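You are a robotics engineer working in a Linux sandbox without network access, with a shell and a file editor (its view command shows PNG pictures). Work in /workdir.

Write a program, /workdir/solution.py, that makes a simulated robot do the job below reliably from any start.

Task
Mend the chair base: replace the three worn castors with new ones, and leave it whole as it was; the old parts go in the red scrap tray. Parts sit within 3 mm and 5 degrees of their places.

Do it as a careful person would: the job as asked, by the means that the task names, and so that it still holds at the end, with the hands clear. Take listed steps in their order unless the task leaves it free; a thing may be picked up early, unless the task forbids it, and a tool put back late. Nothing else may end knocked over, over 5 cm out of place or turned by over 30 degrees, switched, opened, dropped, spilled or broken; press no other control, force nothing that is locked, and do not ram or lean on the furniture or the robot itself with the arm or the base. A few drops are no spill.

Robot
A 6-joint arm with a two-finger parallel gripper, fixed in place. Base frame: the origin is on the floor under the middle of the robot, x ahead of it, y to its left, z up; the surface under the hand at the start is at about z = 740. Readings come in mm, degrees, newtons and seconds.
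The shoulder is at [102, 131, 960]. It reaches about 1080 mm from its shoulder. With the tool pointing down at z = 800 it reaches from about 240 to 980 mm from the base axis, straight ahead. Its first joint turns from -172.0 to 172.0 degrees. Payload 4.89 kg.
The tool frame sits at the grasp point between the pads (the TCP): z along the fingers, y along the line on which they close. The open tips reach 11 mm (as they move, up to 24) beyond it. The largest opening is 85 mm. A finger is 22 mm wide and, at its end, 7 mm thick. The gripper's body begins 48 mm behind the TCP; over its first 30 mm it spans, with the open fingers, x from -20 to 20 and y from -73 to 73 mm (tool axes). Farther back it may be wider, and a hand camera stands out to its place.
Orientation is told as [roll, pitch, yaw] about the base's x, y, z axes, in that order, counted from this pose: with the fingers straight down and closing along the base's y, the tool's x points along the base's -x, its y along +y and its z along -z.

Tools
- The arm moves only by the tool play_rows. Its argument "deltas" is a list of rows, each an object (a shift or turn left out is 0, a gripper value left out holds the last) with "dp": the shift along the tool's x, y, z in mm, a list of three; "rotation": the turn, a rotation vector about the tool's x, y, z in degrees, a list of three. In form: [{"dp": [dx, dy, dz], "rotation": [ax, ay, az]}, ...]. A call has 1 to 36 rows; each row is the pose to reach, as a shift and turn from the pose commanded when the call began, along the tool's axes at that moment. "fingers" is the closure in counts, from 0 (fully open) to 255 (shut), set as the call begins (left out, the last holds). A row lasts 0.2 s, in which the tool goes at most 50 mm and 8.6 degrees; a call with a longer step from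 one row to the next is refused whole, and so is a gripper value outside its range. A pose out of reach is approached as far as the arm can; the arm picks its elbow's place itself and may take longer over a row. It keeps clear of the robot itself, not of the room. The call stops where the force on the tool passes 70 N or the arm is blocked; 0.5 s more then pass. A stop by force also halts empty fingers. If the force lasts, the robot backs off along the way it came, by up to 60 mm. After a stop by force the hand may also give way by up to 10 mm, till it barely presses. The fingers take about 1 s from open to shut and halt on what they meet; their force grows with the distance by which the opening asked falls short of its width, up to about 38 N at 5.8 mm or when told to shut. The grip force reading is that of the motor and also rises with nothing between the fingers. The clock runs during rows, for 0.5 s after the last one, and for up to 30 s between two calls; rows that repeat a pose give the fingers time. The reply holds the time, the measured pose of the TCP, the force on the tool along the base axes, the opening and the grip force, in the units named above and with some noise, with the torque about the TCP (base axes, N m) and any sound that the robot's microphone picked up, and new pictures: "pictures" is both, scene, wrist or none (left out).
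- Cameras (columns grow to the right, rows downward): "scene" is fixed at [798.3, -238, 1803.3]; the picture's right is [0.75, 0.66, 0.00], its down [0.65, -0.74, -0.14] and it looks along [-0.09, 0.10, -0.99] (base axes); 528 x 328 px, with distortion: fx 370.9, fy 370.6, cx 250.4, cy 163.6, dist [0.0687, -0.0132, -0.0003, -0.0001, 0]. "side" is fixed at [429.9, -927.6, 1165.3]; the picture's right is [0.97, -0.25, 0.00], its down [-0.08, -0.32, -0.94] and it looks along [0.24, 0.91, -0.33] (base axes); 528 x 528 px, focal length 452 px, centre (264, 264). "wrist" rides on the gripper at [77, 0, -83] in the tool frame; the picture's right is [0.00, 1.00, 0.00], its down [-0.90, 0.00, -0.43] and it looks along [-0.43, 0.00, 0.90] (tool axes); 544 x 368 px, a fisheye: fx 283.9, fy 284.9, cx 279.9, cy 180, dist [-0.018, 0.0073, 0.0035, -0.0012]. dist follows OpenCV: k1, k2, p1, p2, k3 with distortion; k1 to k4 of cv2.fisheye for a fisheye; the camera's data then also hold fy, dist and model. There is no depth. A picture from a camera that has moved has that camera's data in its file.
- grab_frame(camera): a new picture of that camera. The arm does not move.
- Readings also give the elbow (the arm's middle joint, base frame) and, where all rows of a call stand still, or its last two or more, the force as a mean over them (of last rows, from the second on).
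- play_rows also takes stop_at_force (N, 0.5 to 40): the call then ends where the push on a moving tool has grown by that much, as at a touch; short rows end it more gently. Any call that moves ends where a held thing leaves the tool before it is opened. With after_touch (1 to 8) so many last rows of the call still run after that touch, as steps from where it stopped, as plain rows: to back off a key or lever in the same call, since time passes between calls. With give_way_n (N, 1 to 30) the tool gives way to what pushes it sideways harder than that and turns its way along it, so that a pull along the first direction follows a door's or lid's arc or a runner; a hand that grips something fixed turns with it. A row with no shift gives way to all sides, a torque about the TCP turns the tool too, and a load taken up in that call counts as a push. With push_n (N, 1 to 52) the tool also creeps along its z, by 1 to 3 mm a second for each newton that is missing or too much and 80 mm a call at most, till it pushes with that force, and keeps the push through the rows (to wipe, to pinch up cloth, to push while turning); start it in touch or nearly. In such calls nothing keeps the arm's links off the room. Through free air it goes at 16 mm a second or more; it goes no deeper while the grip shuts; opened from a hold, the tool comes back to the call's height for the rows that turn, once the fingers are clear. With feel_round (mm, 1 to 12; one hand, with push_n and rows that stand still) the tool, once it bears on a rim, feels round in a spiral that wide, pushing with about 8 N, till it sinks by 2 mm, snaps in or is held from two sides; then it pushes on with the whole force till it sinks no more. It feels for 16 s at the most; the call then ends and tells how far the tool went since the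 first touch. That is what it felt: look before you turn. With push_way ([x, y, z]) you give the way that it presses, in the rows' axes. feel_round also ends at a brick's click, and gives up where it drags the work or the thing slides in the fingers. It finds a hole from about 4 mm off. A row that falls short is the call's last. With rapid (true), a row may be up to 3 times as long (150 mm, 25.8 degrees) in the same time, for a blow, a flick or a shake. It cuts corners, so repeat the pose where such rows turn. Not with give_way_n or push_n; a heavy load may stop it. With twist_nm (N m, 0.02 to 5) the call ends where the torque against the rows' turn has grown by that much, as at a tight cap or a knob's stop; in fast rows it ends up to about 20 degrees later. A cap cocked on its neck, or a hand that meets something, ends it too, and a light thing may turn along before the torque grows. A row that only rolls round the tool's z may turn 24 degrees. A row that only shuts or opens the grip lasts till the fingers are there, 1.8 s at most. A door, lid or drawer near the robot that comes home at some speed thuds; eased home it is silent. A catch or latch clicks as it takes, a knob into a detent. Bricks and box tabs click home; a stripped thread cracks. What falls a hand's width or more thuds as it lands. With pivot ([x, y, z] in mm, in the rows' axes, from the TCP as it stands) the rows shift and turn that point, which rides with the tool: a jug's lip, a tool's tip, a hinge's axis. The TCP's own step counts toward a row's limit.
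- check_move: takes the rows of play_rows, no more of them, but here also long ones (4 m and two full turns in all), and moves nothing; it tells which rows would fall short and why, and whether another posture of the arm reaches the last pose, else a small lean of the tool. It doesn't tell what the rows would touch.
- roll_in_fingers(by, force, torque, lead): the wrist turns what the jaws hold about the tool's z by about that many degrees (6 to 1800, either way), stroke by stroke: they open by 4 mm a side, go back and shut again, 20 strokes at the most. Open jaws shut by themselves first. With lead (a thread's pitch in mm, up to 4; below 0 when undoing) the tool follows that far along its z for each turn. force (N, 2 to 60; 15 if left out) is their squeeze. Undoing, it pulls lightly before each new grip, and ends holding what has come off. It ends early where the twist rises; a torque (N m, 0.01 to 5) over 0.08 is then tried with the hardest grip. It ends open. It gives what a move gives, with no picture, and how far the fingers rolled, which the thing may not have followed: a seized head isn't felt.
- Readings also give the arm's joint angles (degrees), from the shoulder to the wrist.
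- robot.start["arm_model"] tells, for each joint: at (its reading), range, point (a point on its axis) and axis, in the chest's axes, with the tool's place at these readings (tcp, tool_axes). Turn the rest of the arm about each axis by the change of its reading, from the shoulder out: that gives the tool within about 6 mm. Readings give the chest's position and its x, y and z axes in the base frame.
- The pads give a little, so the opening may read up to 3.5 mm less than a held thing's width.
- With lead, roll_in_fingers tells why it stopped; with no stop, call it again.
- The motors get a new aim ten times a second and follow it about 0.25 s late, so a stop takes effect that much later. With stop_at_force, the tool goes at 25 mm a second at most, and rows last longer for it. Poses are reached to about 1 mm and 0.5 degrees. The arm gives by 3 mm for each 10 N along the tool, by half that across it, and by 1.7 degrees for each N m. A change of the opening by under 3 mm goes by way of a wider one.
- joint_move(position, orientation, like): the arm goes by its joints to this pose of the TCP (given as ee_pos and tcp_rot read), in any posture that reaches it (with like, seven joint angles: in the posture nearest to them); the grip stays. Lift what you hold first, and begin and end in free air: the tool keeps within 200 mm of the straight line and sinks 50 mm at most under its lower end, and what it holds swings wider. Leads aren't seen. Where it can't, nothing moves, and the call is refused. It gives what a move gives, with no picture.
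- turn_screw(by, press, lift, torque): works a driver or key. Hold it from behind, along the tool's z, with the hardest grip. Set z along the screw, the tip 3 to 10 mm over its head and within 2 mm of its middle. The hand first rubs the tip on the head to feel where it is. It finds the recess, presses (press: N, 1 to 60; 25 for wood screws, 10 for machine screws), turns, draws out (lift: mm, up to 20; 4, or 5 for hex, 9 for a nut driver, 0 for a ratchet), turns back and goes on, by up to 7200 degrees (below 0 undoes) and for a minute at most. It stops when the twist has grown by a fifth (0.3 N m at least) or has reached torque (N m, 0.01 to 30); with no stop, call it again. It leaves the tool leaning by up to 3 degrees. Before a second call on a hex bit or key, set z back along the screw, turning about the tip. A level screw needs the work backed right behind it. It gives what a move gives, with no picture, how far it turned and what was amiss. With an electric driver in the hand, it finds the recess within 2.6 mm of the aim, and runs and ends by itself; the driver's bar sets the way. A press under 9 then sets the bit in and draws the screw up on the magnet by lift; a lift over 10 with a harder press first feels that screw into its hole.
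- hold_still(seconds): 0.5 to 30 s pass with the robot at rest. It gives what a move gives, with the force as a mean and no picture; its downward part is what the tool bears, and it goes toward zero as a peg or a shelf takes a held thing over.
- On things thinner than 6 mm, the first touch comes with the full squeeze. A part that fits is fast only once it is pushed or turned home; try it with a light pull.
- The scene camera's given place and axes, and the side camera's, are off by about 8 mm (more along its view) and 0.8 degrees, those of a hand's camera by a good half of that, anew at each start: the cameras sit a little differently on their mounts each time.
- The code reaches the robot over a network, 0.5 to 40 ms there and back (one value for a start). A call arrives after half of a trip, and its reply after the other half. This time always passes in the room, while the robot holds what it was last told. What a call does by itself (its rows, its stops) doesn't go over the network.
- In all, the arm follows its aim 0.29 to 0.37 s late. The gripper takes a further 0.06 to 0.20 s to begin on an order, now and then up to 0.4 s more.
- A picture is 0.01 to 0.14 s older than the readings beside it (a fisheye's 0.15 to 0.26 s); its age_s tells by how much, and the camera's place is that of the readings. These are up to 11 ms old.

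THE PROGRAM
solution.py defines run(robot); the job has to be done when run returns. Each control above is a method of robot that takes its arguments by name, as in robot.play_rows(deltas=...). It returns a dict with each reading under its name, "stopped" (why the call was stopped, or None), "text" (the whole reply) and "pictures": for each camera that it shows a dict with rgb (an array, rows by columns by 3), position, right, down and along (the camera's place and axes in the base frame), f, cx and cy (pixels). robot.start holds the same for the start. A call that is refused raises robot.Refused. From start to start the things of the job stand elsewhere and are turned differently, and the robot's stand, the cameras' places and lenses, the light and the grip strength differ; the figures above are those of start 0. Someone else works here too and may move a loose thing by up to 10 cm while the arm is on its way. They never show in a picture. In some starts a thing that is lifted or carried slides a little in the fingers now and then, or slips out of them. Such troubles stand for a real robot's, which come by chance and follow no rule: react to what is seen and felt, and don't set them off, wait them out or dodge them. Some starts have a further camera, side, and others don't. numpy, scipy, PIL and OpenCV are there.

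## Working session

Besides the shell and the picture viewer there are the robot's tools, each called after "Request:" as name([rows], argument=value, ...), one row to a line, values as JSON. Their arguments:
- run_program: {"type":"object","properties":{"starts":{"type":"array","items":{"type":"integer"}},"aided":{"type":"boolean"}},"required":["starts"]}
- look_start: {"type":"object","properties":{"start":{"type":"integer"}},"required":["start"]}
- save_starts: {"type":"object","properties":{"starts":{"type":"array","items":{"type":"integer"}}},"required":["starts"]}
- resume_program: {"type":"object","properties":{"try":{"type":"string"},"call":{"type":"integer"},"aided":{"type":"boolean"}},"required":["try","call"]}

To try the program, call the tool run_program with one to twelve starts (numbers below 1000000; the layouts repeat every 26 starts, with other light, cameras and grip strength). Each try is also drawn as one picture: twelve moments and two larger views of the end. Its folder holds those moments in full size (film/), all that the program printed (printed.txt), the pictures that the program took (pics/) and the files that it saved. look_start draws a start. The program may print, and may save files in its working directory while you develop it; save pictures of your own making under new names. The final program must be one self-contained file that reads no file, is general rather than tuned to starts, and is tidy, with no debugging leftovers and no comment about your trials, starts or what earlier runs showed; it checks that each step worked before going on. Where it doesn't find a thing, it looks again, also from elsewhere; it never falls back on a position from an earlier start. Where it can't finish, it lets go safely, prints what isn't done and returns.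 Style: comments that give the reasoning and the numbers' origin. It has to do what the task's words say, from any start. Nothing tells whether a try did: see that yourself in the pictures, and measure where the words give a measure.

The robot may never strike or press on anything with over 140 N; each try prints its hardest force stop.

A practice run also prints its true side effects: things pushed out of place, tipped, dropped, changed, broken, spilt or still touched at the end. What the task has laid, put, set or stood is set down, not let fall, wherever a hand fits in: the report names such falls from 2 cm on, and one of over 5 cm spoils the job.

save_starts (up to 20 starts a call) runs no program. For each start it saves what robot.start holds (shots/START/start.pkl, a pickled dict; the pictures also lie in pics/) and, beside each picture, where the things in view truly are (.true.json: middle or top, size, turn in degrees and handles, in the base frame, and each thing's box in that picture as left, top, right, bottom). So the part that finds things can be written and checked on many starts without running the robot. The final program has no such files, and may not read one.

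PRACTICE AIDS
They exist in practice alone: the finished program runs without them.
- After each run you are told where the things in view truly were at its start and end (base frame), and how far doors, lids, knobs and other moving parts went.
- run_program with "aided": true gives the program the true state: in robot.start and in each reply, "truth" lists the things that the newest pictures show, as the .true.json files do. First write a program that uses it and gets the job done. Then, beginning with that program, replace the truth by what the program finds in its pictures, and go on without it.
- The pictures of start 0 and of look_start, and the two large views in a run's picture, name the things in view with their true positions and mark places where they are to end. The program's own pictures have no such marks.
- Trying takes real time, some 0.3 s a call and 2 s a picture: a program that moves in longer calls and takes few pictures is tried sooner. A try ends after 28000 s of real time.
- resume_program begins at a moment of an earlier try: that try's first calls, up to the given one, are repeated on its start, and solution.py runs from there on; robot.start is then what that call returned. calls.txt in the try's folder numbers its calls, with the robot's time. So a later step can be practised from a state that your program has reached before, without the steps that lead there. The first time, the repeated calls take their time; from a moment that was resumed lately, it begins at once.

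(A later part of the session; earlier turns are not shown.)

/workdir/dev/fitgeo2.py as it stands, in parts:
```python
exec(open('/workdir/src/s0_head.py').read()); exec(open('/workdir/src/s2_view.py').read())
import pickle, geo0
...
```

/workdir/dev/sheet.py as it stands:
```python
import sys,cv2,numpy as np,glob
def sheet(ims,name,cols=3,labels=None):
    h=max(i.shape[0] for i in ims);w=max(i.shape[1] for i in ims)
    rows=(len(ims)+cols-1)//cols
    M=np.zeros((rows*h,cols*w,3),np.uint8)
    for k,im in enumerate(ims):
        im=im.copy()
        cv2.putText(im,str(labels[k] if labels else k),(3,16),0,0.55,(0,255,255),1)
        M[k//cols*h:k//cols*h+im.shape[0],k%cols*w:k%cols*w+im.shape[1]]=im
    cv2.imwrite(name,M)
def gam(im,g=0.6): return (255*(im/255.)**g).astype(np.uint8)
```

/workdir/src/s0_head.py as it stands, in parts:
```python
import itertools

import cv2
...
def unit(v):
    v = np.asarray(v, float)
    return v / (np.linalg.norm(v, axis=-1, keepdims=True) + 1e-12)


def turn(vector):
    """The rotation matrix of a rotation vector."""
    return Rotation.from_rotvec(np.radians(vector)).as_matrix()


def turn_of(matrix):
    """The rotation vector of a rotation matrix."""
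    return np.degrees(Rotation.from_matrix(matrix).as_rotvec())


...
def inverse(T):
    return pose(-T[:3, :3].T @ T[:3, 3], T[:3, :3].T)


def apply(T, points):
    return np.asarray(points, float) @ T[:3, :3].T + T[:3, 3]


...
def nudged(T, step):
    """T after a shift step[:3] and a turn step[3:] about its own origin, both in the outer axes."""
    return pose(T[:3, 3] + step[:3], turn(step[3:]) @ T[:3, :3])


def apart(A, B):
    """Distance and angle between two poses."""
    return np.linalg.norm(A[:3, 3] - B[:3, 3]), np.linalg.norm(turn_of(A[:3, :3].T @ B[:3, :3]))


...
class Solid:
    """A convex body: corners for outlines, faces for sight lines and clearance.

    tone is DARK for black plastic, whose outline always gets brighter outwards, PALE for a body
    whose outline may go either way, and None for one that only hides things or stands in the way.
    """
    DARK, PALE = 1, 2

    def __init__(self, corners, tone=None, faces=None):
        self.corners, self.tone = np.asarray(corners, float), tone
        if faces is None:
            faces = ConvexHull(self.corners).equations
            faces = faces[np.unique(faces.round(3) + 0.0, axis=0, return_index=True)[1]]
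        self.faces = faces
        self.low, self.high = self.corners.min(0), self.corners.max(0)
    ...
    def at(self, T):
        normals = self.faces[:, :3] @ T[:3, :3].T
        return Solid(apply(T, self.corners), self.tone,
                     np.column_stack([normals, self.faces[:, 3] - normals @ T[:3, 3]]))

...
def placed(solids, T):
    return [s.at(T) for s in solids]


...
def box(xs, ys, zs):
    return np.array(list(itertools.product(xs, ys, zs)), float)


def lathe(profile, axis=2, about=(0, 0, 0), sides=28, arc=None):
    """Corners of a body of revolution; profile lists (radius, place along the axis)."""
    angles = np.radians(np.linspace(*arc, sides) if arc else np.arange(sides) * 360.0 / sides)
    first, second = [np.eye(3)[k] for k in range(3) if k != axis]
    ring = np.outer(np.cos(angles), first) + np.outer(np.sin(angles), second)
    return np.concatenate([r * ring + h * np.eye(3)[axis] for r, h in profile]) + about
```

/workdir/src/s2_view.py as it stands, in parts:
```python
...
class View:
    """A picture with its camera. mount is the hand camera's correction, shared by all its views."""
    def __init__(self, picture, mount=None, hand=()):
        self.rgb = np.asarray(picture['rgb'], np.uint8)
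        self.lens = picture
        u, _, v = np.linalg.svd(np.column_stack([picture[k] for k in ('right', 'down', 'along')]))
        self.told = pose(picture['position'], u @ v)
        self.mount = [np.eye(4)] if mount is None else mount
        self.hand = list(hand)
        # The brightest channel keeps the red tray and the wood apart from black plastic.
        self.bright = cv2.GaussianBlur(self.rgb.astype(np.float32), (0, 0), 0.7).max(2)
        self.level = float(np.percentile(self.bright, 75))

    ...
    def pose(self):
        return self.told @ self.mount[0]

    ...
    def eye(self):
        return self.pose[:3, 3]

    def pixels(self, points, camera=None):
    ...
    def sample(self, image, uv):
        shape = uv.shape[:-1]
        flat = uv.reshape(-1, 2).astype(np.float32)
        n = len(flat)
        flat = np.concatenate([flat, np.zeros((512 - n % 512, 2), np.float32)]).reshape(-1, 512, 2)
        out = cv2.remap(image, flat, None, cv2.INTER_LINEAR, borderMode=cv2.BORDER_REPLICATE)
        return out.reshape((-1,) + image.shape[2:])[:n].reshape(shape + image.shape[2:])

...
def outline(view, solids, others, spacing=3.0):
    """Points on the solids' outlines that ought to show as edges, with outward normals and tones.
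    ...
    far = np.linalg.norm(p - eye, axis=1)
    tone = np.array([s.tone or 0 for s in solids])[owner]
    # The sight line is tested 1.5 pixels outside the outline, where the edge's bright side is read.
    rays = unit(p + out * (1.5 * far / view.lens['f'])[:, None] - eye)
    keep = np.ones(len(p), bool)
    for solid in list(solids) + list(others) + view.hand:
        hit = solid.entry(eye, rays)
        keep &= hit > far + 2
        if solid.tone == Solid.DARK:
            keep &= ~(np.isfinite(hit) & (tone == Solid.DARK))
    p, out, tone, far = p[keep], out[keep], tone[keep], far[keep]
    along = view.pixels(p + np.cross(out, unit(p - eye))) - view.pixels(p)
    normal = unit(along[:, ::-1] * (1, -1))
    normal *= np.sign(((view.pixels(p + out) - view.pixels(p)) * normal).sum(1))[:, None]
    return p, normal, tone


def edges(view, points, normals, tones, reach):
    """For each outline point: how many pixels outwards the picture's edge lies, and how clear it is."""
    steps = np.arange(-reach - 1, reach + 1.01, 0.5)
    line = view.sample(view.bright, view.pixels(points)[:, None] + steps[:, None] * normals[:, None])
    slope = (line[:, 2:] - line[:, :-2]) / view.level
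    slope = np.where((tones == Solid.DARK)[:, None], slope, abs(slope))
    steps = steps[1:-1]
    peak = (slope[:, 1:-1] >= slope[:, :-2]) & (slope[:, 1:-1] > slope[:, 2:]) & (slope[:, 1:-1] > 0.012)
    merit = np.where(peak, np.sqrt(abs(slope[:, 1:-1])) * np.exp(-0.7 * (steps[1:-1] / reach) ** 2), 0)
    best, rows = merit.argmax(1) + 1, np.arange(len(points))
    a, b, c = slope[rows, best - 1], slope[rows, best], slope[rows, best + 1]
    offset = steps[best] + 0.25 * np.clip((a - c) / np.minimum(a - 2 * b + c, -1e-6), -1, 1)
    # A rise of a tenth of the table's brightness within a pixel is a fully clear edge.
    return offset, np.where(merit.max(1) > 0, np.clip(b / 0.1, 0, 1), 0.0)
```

View /workdir/dev/a.png

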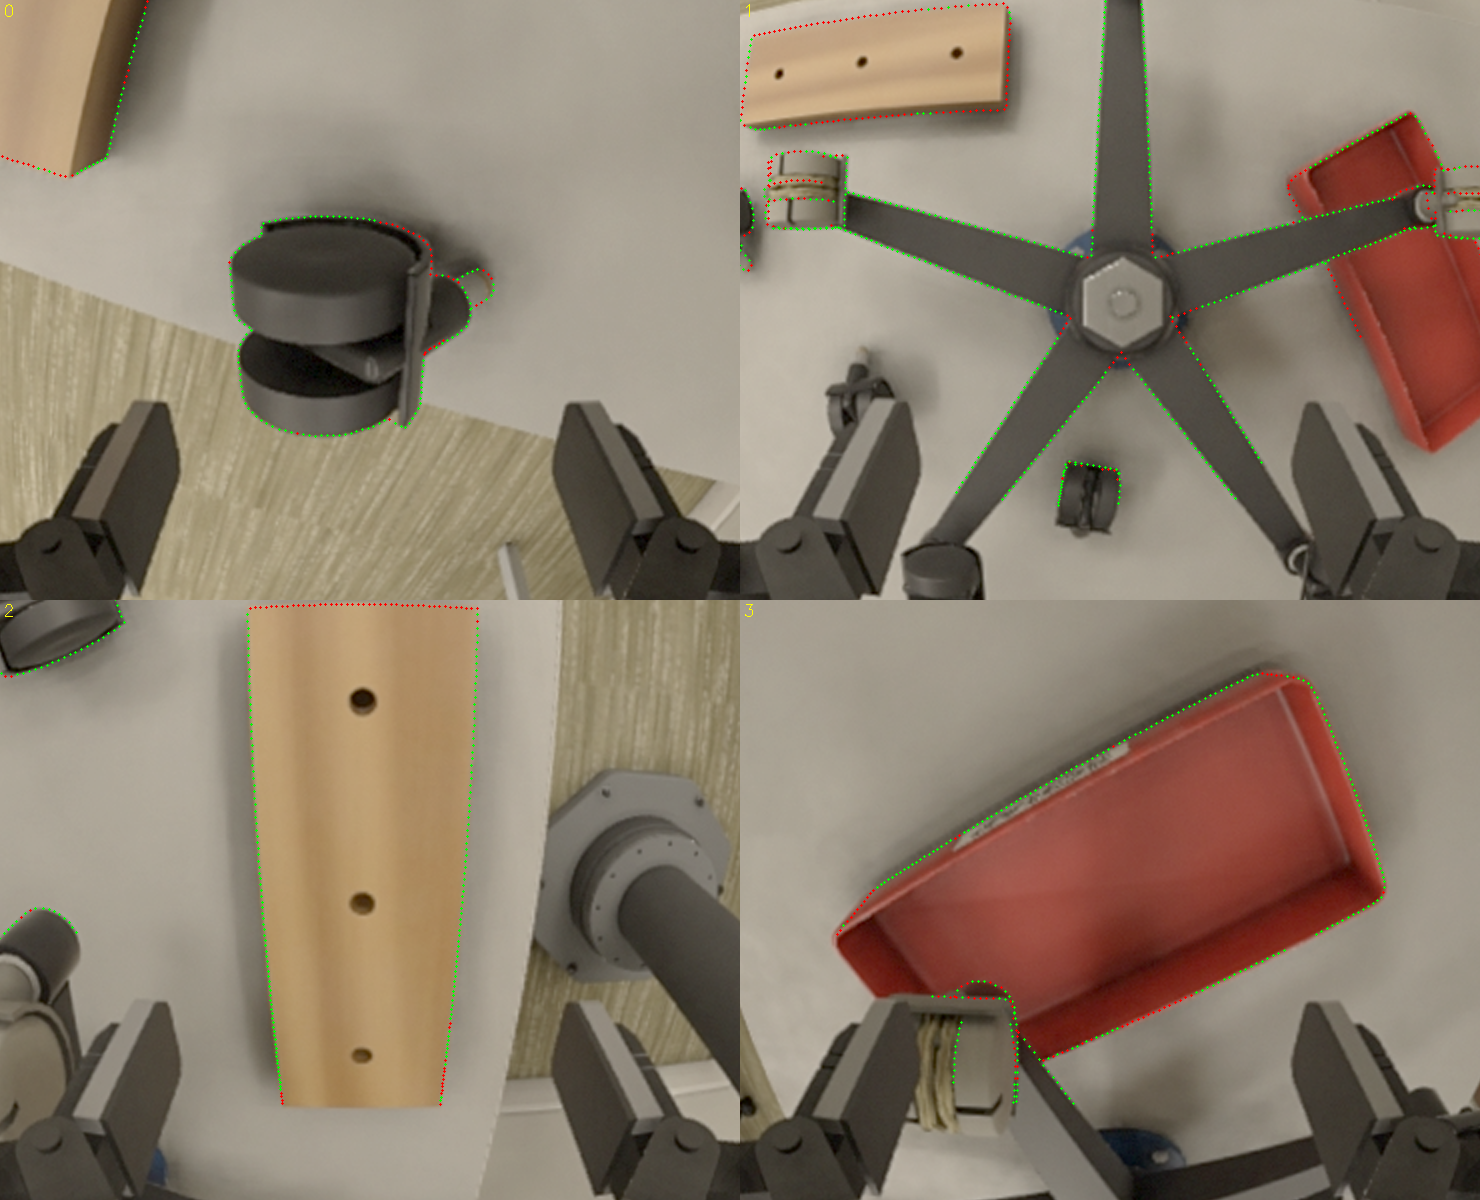

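```bash
cd /workdir
cd src; cat > s1_parts.py <<'E'


# ---------------------------------------------------------------- the parts
# Dimensions come from fitting these shapes to calibrated close-up pictures.

TABLE = 740.0           # the task's rough height of the surface; the survey measures it
STEM_X = 18.0           # a castor's frame: origin mid-axle, y along the axle, stem towards -z
STEM_TIP = np.array([STEM_X, 0, -58.0])
CASTOR_WIDTH = 46.0     # across the wheels' faces
STEM_DEPTH = 21.5       # how far the stem goes into its socket
LEG_LENGTH = 240.0      # hub to socket
SOCKET_TOP = 102.5      # over the table
SEATED = 139.0          # a seated castor's axle over the table
TRAY = np.array([139.0, 64.0, 50.0])     # half length, half width, height
TRAY_FLOOR = 4.0
RACK = np.array([128.0, 45.0, 28.0])
# A castor with a level axle rests at these tilts from stem-down, with its axle this high.
RESTS = {42.3: 34.5, 71.0: 29.4, 117.0: 25.3, 146.0: 25.0}


def castor_shape(tone):
    wheel = [(24.8, 7.9), (24.8, 20.2), (23.3, 21.5), (16.0, 23.2)]
    web = np.concatenate([lathe([(4.8, -22), (4.8, 6)], about=(23.7, 0, 0), sides=8),
                          lathe([(18.6, -4.5), (18.6, 4.5)], axis=1, sides=12)])
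    return [Solid(lathe(wheel, axis=1, sides=24), tone),
            Solid(lathe([(r, -y) for r, y in wheel], axis=1, sides=24), tone),
            Solid(lathe([(29.4, -22.8), (29.4, 22.8)], axis=1, sides=13, arc=(184.7, 355.3)), tone),
            Solid(web, tone),
            Solid(lathe([(9.6, -35), (9.6, -22)], about=(STEM_X, 0, 0), sides=14), tone),
            Solid(lathe([(5.4, -35), (5.4, -56), (3.9, -58)], about=(STEM_X, 0, 0), sides=12), Solid.PALE)]


NEW_SHAPE, WORN_SHAPE = castor_shape(Solid.DARK), castor_shape(Solid.PALE)
# A castor as an obstacle: wheels with hood, neck, stem.
CASTOR_BULK = [Solid(np.concatenate([lathe([(25.5, -23), (25.5, 23)], axis=1, sides=14),
                                     lathe([(30, -23), (30, 23)], axis=1, sides=8, arc=(184, 356))])),
               Solid(lathe([(10, -36), (10, -12)], about=(STEM_X, 0, 0), sides=8)),
               Solid(lathe([(6, -36), (6, -58)], about=(STEM_X, 0, 0), sides=6))]


def base_shape():
    leg = np.concatenate([box([30], [-21.7, 21.7], [31.3, 73.8]), box([230], [-12.4, 12.4], [76.6, 94.0])])
    boss = lathe([(15.8, 71.6), (15.8, SOCKET_TOP - 0.3)], about=(LEG_LENGTH, 0, 0), sides=18)
    star = [Solid(c, Solid.DARK).at(pose(axes=turn(72 * k * Z))) for k in range(5) for c in (leg, boss)]
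    return star + [Solid(lathe([(39, 0), (39, 92), (30, 102)], sides=12)),
                   Solid(lathe([(62, 0), (62, 13)], sides=16))]


def block(half_length, half_width, height, tone=None):
    return Solid(box([-half_length, half_length], [-half_width, half_width], [0, height]), tone)


BASE_SHAPE = base_shape()
RACK_SHAPE = [block(*RACK, Solid.WARM)]
TRAY_SHAPE = [Solid(np.concatenate([lathe([(8, 0), (10, TRAY[2])], sides=8, about=corner) for corner in
                                    box([10 - TRAY[0], TRAY[0] - 10], [10 - TRAY[1], TRAY[1] - 10], [0])]),
                    Solid.WARM)]
TRAY_BULK = ([block(TRAY[0], TRAY[1], TRAY_FLOOR)]
             + [block(2.5, TRAY[1], TRAY[2]).at(pose(s * (TRAY[0] - 1) * X)) for s in (1, -1)]
             + [block(TRAY[0], 2.5, TRAY[2]).at(pose(s * (TRAY[1] - 1) * Y)) for s in (1, -1)])
# The bright bush round a socket's 14 mm hole, seen once the socket is empty.
HOLE_SHAPE = [Solid(lathe([(7.0, -0.05), (7.0, 0)], sides=24), Solid.DARK)]


# ---------------------------------------------------------------- the hand

OPEN = 85.0


@functools.lru_cache(maxsize=None)
def finger_shapes(width):
    """The two fingers at an opening, in the tool frame. Each rides on a 57.5 mm parallelogram."""
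    half = width / 2
    swing = np.arcsin((half - 5.7) / 57.5)
    joint = np.array([half + 7.5, 57.5 * np.cos(swing) - 77.5])
    crank = 0.575 - swing
    elbow = np.array([30.6 + 31.7 * np.cos(crank), -83.5 + 31.7 * np.sin(crank)])
    knuckle = joint + (18, -6.5)

    def link(ends, half_x, radius):
        return np.concatenate([lathe([(radius, -half_x), (radius, half_x)], axis=0, sides=8, about=(0, *e))
                               for e in ends])

    one = [box([-11, 11], [half, half + 7.5], [joint[1] + 7, joint[1] + 44.5]),
           box([-8, 8], [half + 4, half + 13], [joint[1], joint[1] + 38]),
           link([joint, (13.2, -77.5)], 19.5, 6.2),
           link([joint, knuckle, elbow, (30.6, -83.5)], 14.5, 6.5)]
    return [Solid(c * (1, side, 1)) for side in (1, -1) for c in one]


PALM = [Solid(np.concatenate([box([-19, 19], [-20, 20], [-63]), box([-19, 19], [-43, 43], [-80, -100])])),
        Solid(box([-57, -36], [-15, 15], [-120, -76]))]
CAMERA_CUBE = Solid(box([-14, 14], [-14, 14], [-14, 14])).at(pose((83, 0, -95.5), turn(-25.5 * Y)))


def skin(solids, gap):
    """Points over the solids' surfaces, about gap apart, corners first."""
    out = []
    for s in solids:
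        triangles = s.corners[ConvexHull(s.corners).simplices]
        shares = np.array([(a, b, 12 - a - b) for a in range(13) for b in range(13 - a)]) / 12
        points = np.concatenate([s.corners, (shares @ triangles).reshape(-1, 3)])
        while len(points):
            out.append(points[0])
            points = points[np.linalg.norm(points - points[0], axis=1) > gap]
    return np.array(out)


def balls(points, radius):
    return np.column_stack([points, np.full(len(points), float(radius))])


@functools.lru_cache(maxsize=None)
def hand_balls(width):
    """The hand as balls (x, y, z, radius) in the tool frame: fine at the tips, coarse further back."""
    fingers = finger_shapes(width)
    body = [(0, 0, z) for z in range(-120, -290, -20)]
    return np.concatenate([balls(skin(fingers[0::4] + fingers[1::4], 7), 0),
                           balls(skin(fingers[2::4] + fingers[3::4], 11), 1.5),
                           balls(skin(PALM + [CAMERA_CUBE], 13), 2),
                           balls(body, 41), balls([(45, 0, -116), (60, 0, -108)], 10),
                           balls(lathe([(26, -98)], sides=8), 14)])


CASTOR_SKIN = skin(NEW_SHAPE[:3] + NEW_SHAPE[4:], 7)
E
python3 - <<'E'
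s=open('s0_head.py').read()
s=s.replace("import itertools\n","import functools\nimport itertools\n")
s=s.replace('''    tone is DARK for black plastic, whose outline always gets brighter outwards, PALE for a body
    whose outline may go either way, and None for one that only hides things or stands in the way.
    """
    DARK, PALE = 1, 2''','''    tone tells how its outline shows: DARK (black plastic) gets brighter outwards, WARM (red or
    wood) gets bluer outwards, PALE may go either way; None only hides things or is in the way.
    """
    DARK, PALE, WARM = 1, 2, 3''')
open('s0_head.py','w').write(s)
s=open('s2_view.py').read()
s=s.replace('''        self.bright = cv2.GaussianBlur(self.rgb.astype(np.float32), (0, 0), 0.7).max(2)
''','''        self.bright = self.rgb.max(2)
        self.blue = self.rgb[..., 2].copy()
''').replace("self.rgb = np.asarray(picture['rgb'], np.uint8)","self.rgb = cv2.GaussianBlur(np.asarray(picture['rgb'], np.float32), (0, 0), 0.7)")
s=s.replace('''    line = view.sample(view.bright, view.pixels(points)[:, None] + steps[:, None] * normals[:, None])
    slope = (line[:, 2:] - line[:, :-2]) / view.level
    slope = np.where((tones == Solid.DARK)[:, None], slope, abs(slope))
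''','''    uv = view.pixels(points)[:, None] + steps[:, None] * normals[:, None]
    line = view.sample(view.blue if (tones == Solid.WARM).any() else view.bright, uv)
    slope = (line[:, 2:] - line[:, :-2]) / view.level
    slope = np.where((tones == Solid.PALE)[:, None], abs(slope), slope)
''')
s=s.replace('''        if solid.tone == Solid.DARK:
            keep &= ~(np.isfinite(hit) & (tone == Solid.DARK))
''','''        if solid.tone != Solid.PALE:
            keep &= ~(np.isfinite(hit) & (tone != Solid.PALE) & ((tone == Solid.WARM) | (solid.tone != Solid.WARM)))
''')
s+='''

class Body:
    """A thing with a pose, a shape to look for and a bulk to keep clear of."""

    def __init__(self, T, shape, bulk=None):
        self.pose, self.shape, self.bulk = T, shape, shape if bulk is None else bulk

    @property
    def place(self):
        return self.pose[:3, 3]

    def solids(self):
        return placed(self.shape, self.pose)

    def obstacles(self):
        return placed(self.bulk, self.pose)


# How far a fit may move a body, as standard deviations of shift (x, y, z) and turn (x, y, z).
FREE = np.array([20, 20, 20, 30, 30, 30.0])
UPRIGHT = np.array([20, 20, 20, 0.01, 0.01, 30])
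ON_TABLE = np.array([20, 20, 0.01, 0.01, 0.01, 30])
MOUNT_PLAY = np.array([5, 5, 5, 0.5, 0.5, 0.5])      # the task's figure for the hand camera


def fit(bodies, views, others, reaches, play=FREE, calibrate=False):
    """Moves the bodies until their outlines lie on the pictures' edges, searching ever closer by.

    With calibrate, the hand camera's mount is fitted along with them.
    """
    count = 6 * (len(bodies) + 1)
    prior = 1 / np.concatenate([np.tile(play, len(bodies)), MOUNT_PLAY * (1 if calibrate else 1e-4)]) ** 2
    moved = np.zeros(count)
    for reach in reaches:
        solids = [b.solids() for b in bodies]
        rows, offsets, weights = [], [], []
        for n, body in enumerate(bodies):
            around = list(others) + [s for m, group in enumerate(solids) if m != n for s in group]
            for view in views:
                p, normal, tone = outline(view, solids[n], around)
                if len(p) == 0:
                    continue
                offset, clear = edges(view, p, normal, tone, reach)
                uv, camera = view.pixels(p), view.pose
                gain = np.column_stack([((view.pixels(p + 0.1 * e) - uv) * normal).sum(1) * 10 for e in (X, Y, Z)])
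                row = np.zeros((len(p), count))
                row[:, 6 * n:6 * n + 3] = gain
                row[:, 6 * n + 3:6 * n + 6] = np.radians(np.cross(p - body.place, gain))
                row[:, -6:-3] = -gain @ camera[:3, :3]
                row[:, -3:] = -np.radians(np.cross(p - camera[:3, 3], gain)) @ camera[:3, :3]
                rows.append(row)
                offsets.append(offset)
                weights.append(clear)
        if not rows:
            return
        J, offset, clear = np.concatenate(rows), np.concatenate(offsets), np.concatenate(weights)
        step = np.zeros(count)
        for scale in (1.0, 0.5, 0.3, 0.25, 0.25):
            # Cauchy weights shed the edges of other things; a wide search counts as a rough one.
            w = clear / (1 + ((offset - J @ step) / (scale * reach)) ** 2) * (2 / reach) ** 2
            step = np.linalg.solve(J.T @ (J * w[:, None]) + np.diag(prior), J.T @ (w * offset) - prior * moved)
        moved += step
        for n, body in enumerate(bodies):
            body.pose = nudged(body.pose, step[6 * n:6 * n + 6])
        if calibrate:
            views[0].mount[0] = views[0].mount[0] @ pose(step[-6:-3], turn(step[-3:]))


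def support(body, views, others, within=1.2):
    """The share of a body's visible outline that the pictures bear out, and the points counted."""
    good = total = 0
    solids = body.solids()
    for view in views:
        p, normal, tone = outline(view, solids, others)
        if len(p):
            offset, clear = edges(view, p, normal, tone, within + 1)
            # Grey on a grey table never makes a strong edge, so less is asked of it.
            clear = np.minimum(clear * np.where(tone == Solid.PALE, 3, 1.5), 1)
            good += (clear * np.exp(-0.5 * (offset / within) ** 2)).sum()
            total += len(p)
    return good / max(total, 1), total
'''
open('s2_view.py','w').write(s)
E
cat > s3_arm.py <<'E'


# ---------------------------------------------------------------- the arm

class Trouble(Exception):
    """A step did not work; the caller looks again and tries anew."""


class Kinematics:
    """Closed-form joint angles of the elbow-up, wrist-down posture in which the arm starts."""

    def __init__(self, start):
        model = start['arm_model']
        p = np.array(model['point'], float) + start['chest position']
        tcp = np.array(model['tcp'], float) + start['chest position']
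        side, along = np.array(model['axis'][1], float), np.array(model['tool_axes'][2], float)
        self.base = np.array([p[0, 0], p[0, 1], p[1, 2]])
        self.tool = (tcp - p[5]) @ along
        wrist = tcp - self.tool * along
        self.upper, self.fore, self.hand = (np.linalg.norm(np.cross(v, side))
                                            for v in (p[3] - p[1], p[4] - p[3], wrist - p[4]))
        self.shoulder_side, self.fore_side, self.wrist_side = ((v - self.base) @ side for v in (p[1], p[4], wrist))
        self.limits = np.delete(np.array(model['range'], float), 2, 0)
        # A nearly straight elbow and a nearly aligned wrist are singular, so both are kept away.
        self.limits[2, 0], self.limits[4] = 14, (14, 166)

    def frame(self, places, along):
        """For tool places and directions: wrist centre, arm plane (out, side) and the wrist's link."""
        wrist = places - self.tool * along
        to = wrist - self.base
        radius = np.maximum(np.hypot(to[..., 0], to[..., 1]), self.wrist_side + 1e-6)
        first = np.arctan2(to[..., 1], to[..., 0]) - np.arcsin(self.wrist_side / radius)
        out = np.stack([np.cos(first), np.sin(first), 0 * first], -1)
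        side = np.cross(Z, out)
        return wrist, out, side, unit(np.cross(along, side))

    def solve(self, poses):
        """Joint angles, the degrees left to the nearest limit, and the links as balls."""
        x, along = poses[:, :3, 0], poses[:, :3, 2]
        wrist, out, side, link = self.frame(poses[:, :3, 3], along)
        end = wrist - self.hand * link
        r, h = ((end - self.base) * out).sum(1), end[:, 2] - self.base[2]
        bend = np.arccos(np.clip((r * r + h * h - self.upper ** 2 - self.fore ** 2)
                                 / (2 * self.upper * self.fore), -1, 1))
        lift = np.arctan2(r, h) - np.arctan2(self.fore * np.sin(bend), self.upper + self.fore * np.cos(bend))
        q = np.degrees(np.column_stack([
            np.arctan2(out[:, 1], out[:, 0]), lift, bend, lift + bend + np.arctan2(link[:, 2], (link * out).sum(1)),
            np.arccos(np.clip((along * side).sum(1), -1, 1)),
            np.arctan2((np.cross(-link, x) * along).sum(1), -(link * x).sum(1))]))
        spare = np.minimum(q - self.limits[:, 0], self.limits[:, 1] - q).min(1)
        elbow = self.base + self.upper * (np.sin(lift)[:, None] * out + np.cos(lift)[:, None] * Z)
        inner = end + (self.fore_side - self.wrist_side) * side
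        links = [(wrist - 45 * link, 48), (end + 25 * link, 52), (end - 25 * link, 52), ((end + inner) / 2, 50),
                 (inner - 25 * side, 56)] + [(inner + s * (elbow + self.fore_side * side - inner), 52)
                                             for s in (0, 0.15, 0.3, 0.45)]
        # The hand and wrist must stay off the robot's own column and upper arm.
        shoulder = self.base + self.shoulder_side * side
        for point in (wrist, end, inner, poses[:, :3, 3] - 110 * along):
            for a, b in ((shoulder, elbow + self.shoulder_side * side), (self.base - 400 * Z, self.base + 20 * Z)):
                share = np.clip(((point - a) * (b - a)).sum(-1) / ((b - a) ** 2).sum(-1), 0, 1)
                gap = np.linalg.norm(point - a - share[:, None] * (b - a), axis=1)
                spare = np.where(gap < 165, -1, spare)
        return q, spare, np.stack([balls(*ball) for ball in links], 1)

    def between(self, A, B, gap=12.0):
        """Poses from A (left out) to B. The last joint turns evenly, so it never crosses its limit."""
        roll = self.solve(np.array([A, B]))[0][:, 5]
        distance, angle = apart(A, B)
        count = int(np.ceil(max(distance / gap, angle / 4, abs(roll[1] - roll[0]) / 4, 1)))
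        share = np.arange(1, count + 1)[:, None] / count
        poses = np.tile(np.eye(4), (count, 1, 1))
        poses[:, :3, 3] = A[:3, 3] + share * (B[:3, 3] - A[:3, 3])
        if angle < 12 and abs(roll[1] - roll[0]) < 180:
            poses[:, :3, :3] = A[:3, :3] @ turn(share * turn_of(A[:3, :3].T @ B[:3, :3]))
            return poses
        along = unit(A[:3, 2] + share * (B[:3, 2] - A[:3, 2]))
        link = self.frame(poses[:, :3, 3], along)[3]
        roll = np.radians(roll[0] + share * (roll[1] - roll[0]))
        x = -np.cos(roll) * link - np.sin(roll) * np.cross(along, link)
        poses[:, :3, :3] = np.stack([x, np.cross(along, x), along], -1)
        return poses

    def path(self, stations, gap=12.0):
        return np.concatenate([stations[:1]] + [self.between(a, b, gap) for a, b in zip(stations, stations[1:])])


FAR = 30.0      # clearances are not told apart beyond this


def clearance(world_balls, solids, table=-np.inf):
    """For each set of balls (sets by balls by 4): the least gap to the solids and the table."""
    sets, each = world_balls.shape[:2]
    flat = world_balls.reshape(-1, 4)
    gaps = np.minimum(flat[:, 2] - flat[:, 3] - table, FAR)
    low = np.flatnonzero(flat[:, 2] - flat[:, 3] < max([s.high[2] for s in solids], default=-np.inf) + FAR)
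    x, y, reach = flat[low, 0], flat[low, 1], flat[low, 3] + FAR
    for s in solids:
        near = low[(x + reach > s.low[0]) & (x - reach < s.high[0]) & (y + reach > s.low[1]) & (y - reach < s.high[1])]
        near = near[flat[near, 2] - flat[near, 3] < s.high[2] + FAR]
        gaps[near] = np.minimum(gaps[near], s.distance(flat[near, :3]) - flat[near, 3])
    return gaps.reshape(sets, each).min(1)


def carried(poses, local_balls):
    """Balls given in a moving frame, at each of its poses."""
    out = np.empty((len(poses), len(local_balls), 4))
    out[..., :3] = local_balls[:, :3] @ poses[:, :3, :3].transpose(0, 2, 1) + poses[:, None, :3, 3]
    out[..., 3] = local_balls[:, 3]
    return out


class Arm:
    """Moves the robot. Rows count from the commanded pose, so that pose is kept track of here."""
    DOWN = np.diag([-1.0, 1.0, -1.0])

    def __init__(self, robot):
        self.robot = robot
        self.kinematics = Kinematics(robot.start)
        self.mount = [np.eye(4)]
        self.sounds = []
        self.read(robot.start)
        self.aim = self.pose
        self.camera = inverse(self.pose) @ View(robot.start['pictures']['wrist']).told

    def read(self, reply):
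        self.pose = pose(reply['ee_pos'],
                         Rotation.from_euler('xyz', reply['tcp_rot'], degrees=True).as_matrix() @ self.DOWN)
        self.force = np.array(reply.get('mean force', reply['ft_force']), float)
        self.width = float(reply['grip_width'])
        self.squeeze = float(reply['grasp_force'])
        self.stopped = reply['stopped']
        self.sounds += [word for line in reply['text'].splitlines() if line.startswith('heard')
                        for word in ('snap', 'pop', 'thud') if word in line]

    def play(self, poses, **options):
        """One call through the poses; tells whether it ran to its end."""
        back = inverse(self.aim)
        rows = [{'dp': (back @ T)[:3, 3].tolist(), 'rotation': turn_of((back @ T)[:3, :3]).tolist()} for T in poses]
        try:
            self.read(self.robot.play_rows(deltas=rows, **options))
        except self.robot.Refused as refusal:
            raise Trouble(f'a move was refused: {refusal}') from None
        self.aim = self.pose if self.stopped else poses[-1]
        return not self.stopped

    def follow(self, stations, speed=180.0, guard=None):
        """Goes through the stations at up to speed mm/s; with guard, it stops at that many newtons."""
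        path = self.kinematics.path([self.aim] + list(stations), gap=min(speed * 0.05, 4.0))
        # A row lasts 0.2 s and may turn 8.6 degrees; a degree is paced like 4.5 mm at full speed.
        steps = np.array([apart(a, b) for a, b in zip(path, path[1:])])
        time = np.concatenate([[0], np.cumsum(np.maximum(steps[:, 0] / (0.2 * speed), steps[:, 1] / 7.5) + 1e-9)])
        ramp = min(1.0, time[-1] / 4)
        marks = np.linspace(ramp, time[-1] - ramp, int(np.ceil(time[-1] - 2 * ramp)) + 1)
        rows = []
        for mark in [ramp / 3, *marks, time[-1] - ramp / 3]:
            k = min(np.searchsorted(time, mark), len(path) - 1)
            a, b, share = path[k - 1], path[k], (mark - time[k - 1]) / (time[k] - time[k - 1])
            rows.append(pose(a[:3, 3] + share * (b[:3, 3] - a[:3, 3]),
                             a[:3, :3] @ turn(share * turn_of(a[:3, :3].T @ b[:3, :3]))))
        rows += [path[-1]] * 2
        options = {} if guard is None else {'stop_at_force': guard}
        return all(self.play(rows[k:k + 36], **options) for k in range(0, len(rows), 36))

    def go(self, stations, **options):
        """As follow, for a move that should meet nothing."""
        done = self.follow(stations, **options)
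        distance, angle = apart(self.pose, stations[-1])
        if not done or distance > 6 or angle > 3:
            self.aim = self.pose
            raise Trouble(f'a move ended {distance:.0f} mm short ({self.stopped})')

    def settle(self, T):
        """Takes out the millimetre by which the arm misses a pose."""
        for _ in range(2):
            distance, angle = apart(self.pose, T)
            if distance < 0.4 and angle < 0.3:
                return
            self.go([T @ inverse(self.pose) @ self.aim], speed=40)

    def fingers(self, width):
        """Opens to a width, or shuts with the full force for 0. A count is a third of a millimetre."""
        counts = 255 if width == 0 else int(np.clip(round((OPEN - width) * 3), 0, 255))
        self.play([self.aim] * 5, fingers=counts)

    def view(self, camera='wrist'):
        picture = self.robot.grab_frame(camera=camera)['pictures'][camera]
        if camera != 'wrist':
            return View(picture)
        return View(picture, self.mount, placed(finger_shapes(round(self.width)) + PALM, self.pose))

    def room(self, poses, width, solids, table, held=None):
        """The least gap of hand, arm and held castor at each pose; below zero where out of reach."""
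        poses = np.asarray(poses)
        _, spare, links = self.kinematics.solve(poses)
        gaps = np.where(spare > 3, clearance(links, solids, table) - 6, -FAR)
        local = hand_balls(round(width))
        if held is not None:
            local = np.concatenate([local, balls(apply(held, CASTOR_SKIN), 0)])
        todo = np.flatnonzero(gaps > 0)
        for k in range(0, len(todo), 400):
            some = todo[k:k + 400]
            gaps[some] = np.minimum(gaps[some], clearance(carried(poses[some], local), solids, table))
        return gaps
E
cat > ../dev/build.sh <<'E'
#!/bin/bash
# build.sh [extra dev file appended]
cd /workdir; cat src/s[0-9]*.py $1 > solution.py
E
chmod +x ../dev/build.sh; cd ../dev; cat > lib.py <<'E'
import glob as _g, sys, pickle, time, json
sys.path.insert(0,'/workdir/dev')
for _f in sorted(_g.glob('/workdir/src/s[0-9]*.py')): exec(compile(open(_f).read(),_f,'exec'))
from sheet import sheet,gam
np.set_printoptions(precision=2,suppress=True,linewidth=160)
def tcp(d): return pose(d['ee_pos'],Rotation.from_euler('xyz',d['tcp_rot'],degrees=True).as_matrix()@Arm.DOWN)
def draw(v,solids,others=(),s=2,im=None,reach=2):
    if im is None: im=cv2.resize(gam(np.asarray(v.lens['rgb'])[:,:,::-1]),None,fx=s,fy=s,interpolation=cv2.INTER_CUBIC)
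    p,n,t=outline(v,solids,others)
    if len(p):
        off,cl=edges(v,p,n,t,reach)
        for q,o,c in zip(v.pixels(p),off,cl): cv2.circle(im,(int((q[0]+.5)*s),int((q[1]+.5)*s)),1 if s>1.5 else 0,(0,255,0) if abs(o)<1 and c>.15 else (0,0,255),-1)
    return im
E
python3 - <<'E'
from lib import *
L=pickle.load(open('../runs/006_start0/log.pkl','rb'))
K=Kinematics(L[0]); print(vars(K))
R=[d for d in L if 'joint angles' in d]
q,sp,_=K.solve(np.array([tcp(d) for d in R])); e=q-np.delete(np.array([d['joint angles'] for d in R]),2,1); print(abs(e).max(0), (sp<3).sum(), len(sp))
print(len(hand_balls(60)),len(CASTOR_SKIN))
ims=[]
for d in [d for d in L if d.get('tag')=='gripw'][1:7:3]:
    v=View(d['pictures']['wrist']); S=placed(finger_shapes(round(d['grip_width']))+PALM,tcp(d))
    im=cv2.resize(gam(d['pictures']['wrist']['rgb'][:,:,::-1],.45),None,fx=2,fy=2,interpolation=cv2.INTER_CUBIC)
    for s in S: s.tone=Solid.PALE
    ims.append(draw(v,S,im=im)[380:,100:1000])
sheet(ims,'a.png',1)
E
```

```text
{'base': array([ 60.1,   0.1, 959.9]), 'tool': np.float64(242.08094000000014), 'upper': np.float64(425.0162422562919), 'fore': np.float64(392.02122220746946), 'hand': np.float64(100.07025791754712), 'shoulder_side': np.float64(138.04805), 'fore_side': np.float64(6.939280000000003), 'wrist_side': np.float64(133.974218521152), 'limits': array([[-170.,  170.],
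       [ -95.,  112.],
       [  14.,  164.],
       [ -66.,  273.],
       [  14.,  166.],
       [-175.,  175.]])}
[0.08 0.62 1.13 0.65 0.1  0.11] 6 108
468 339
```

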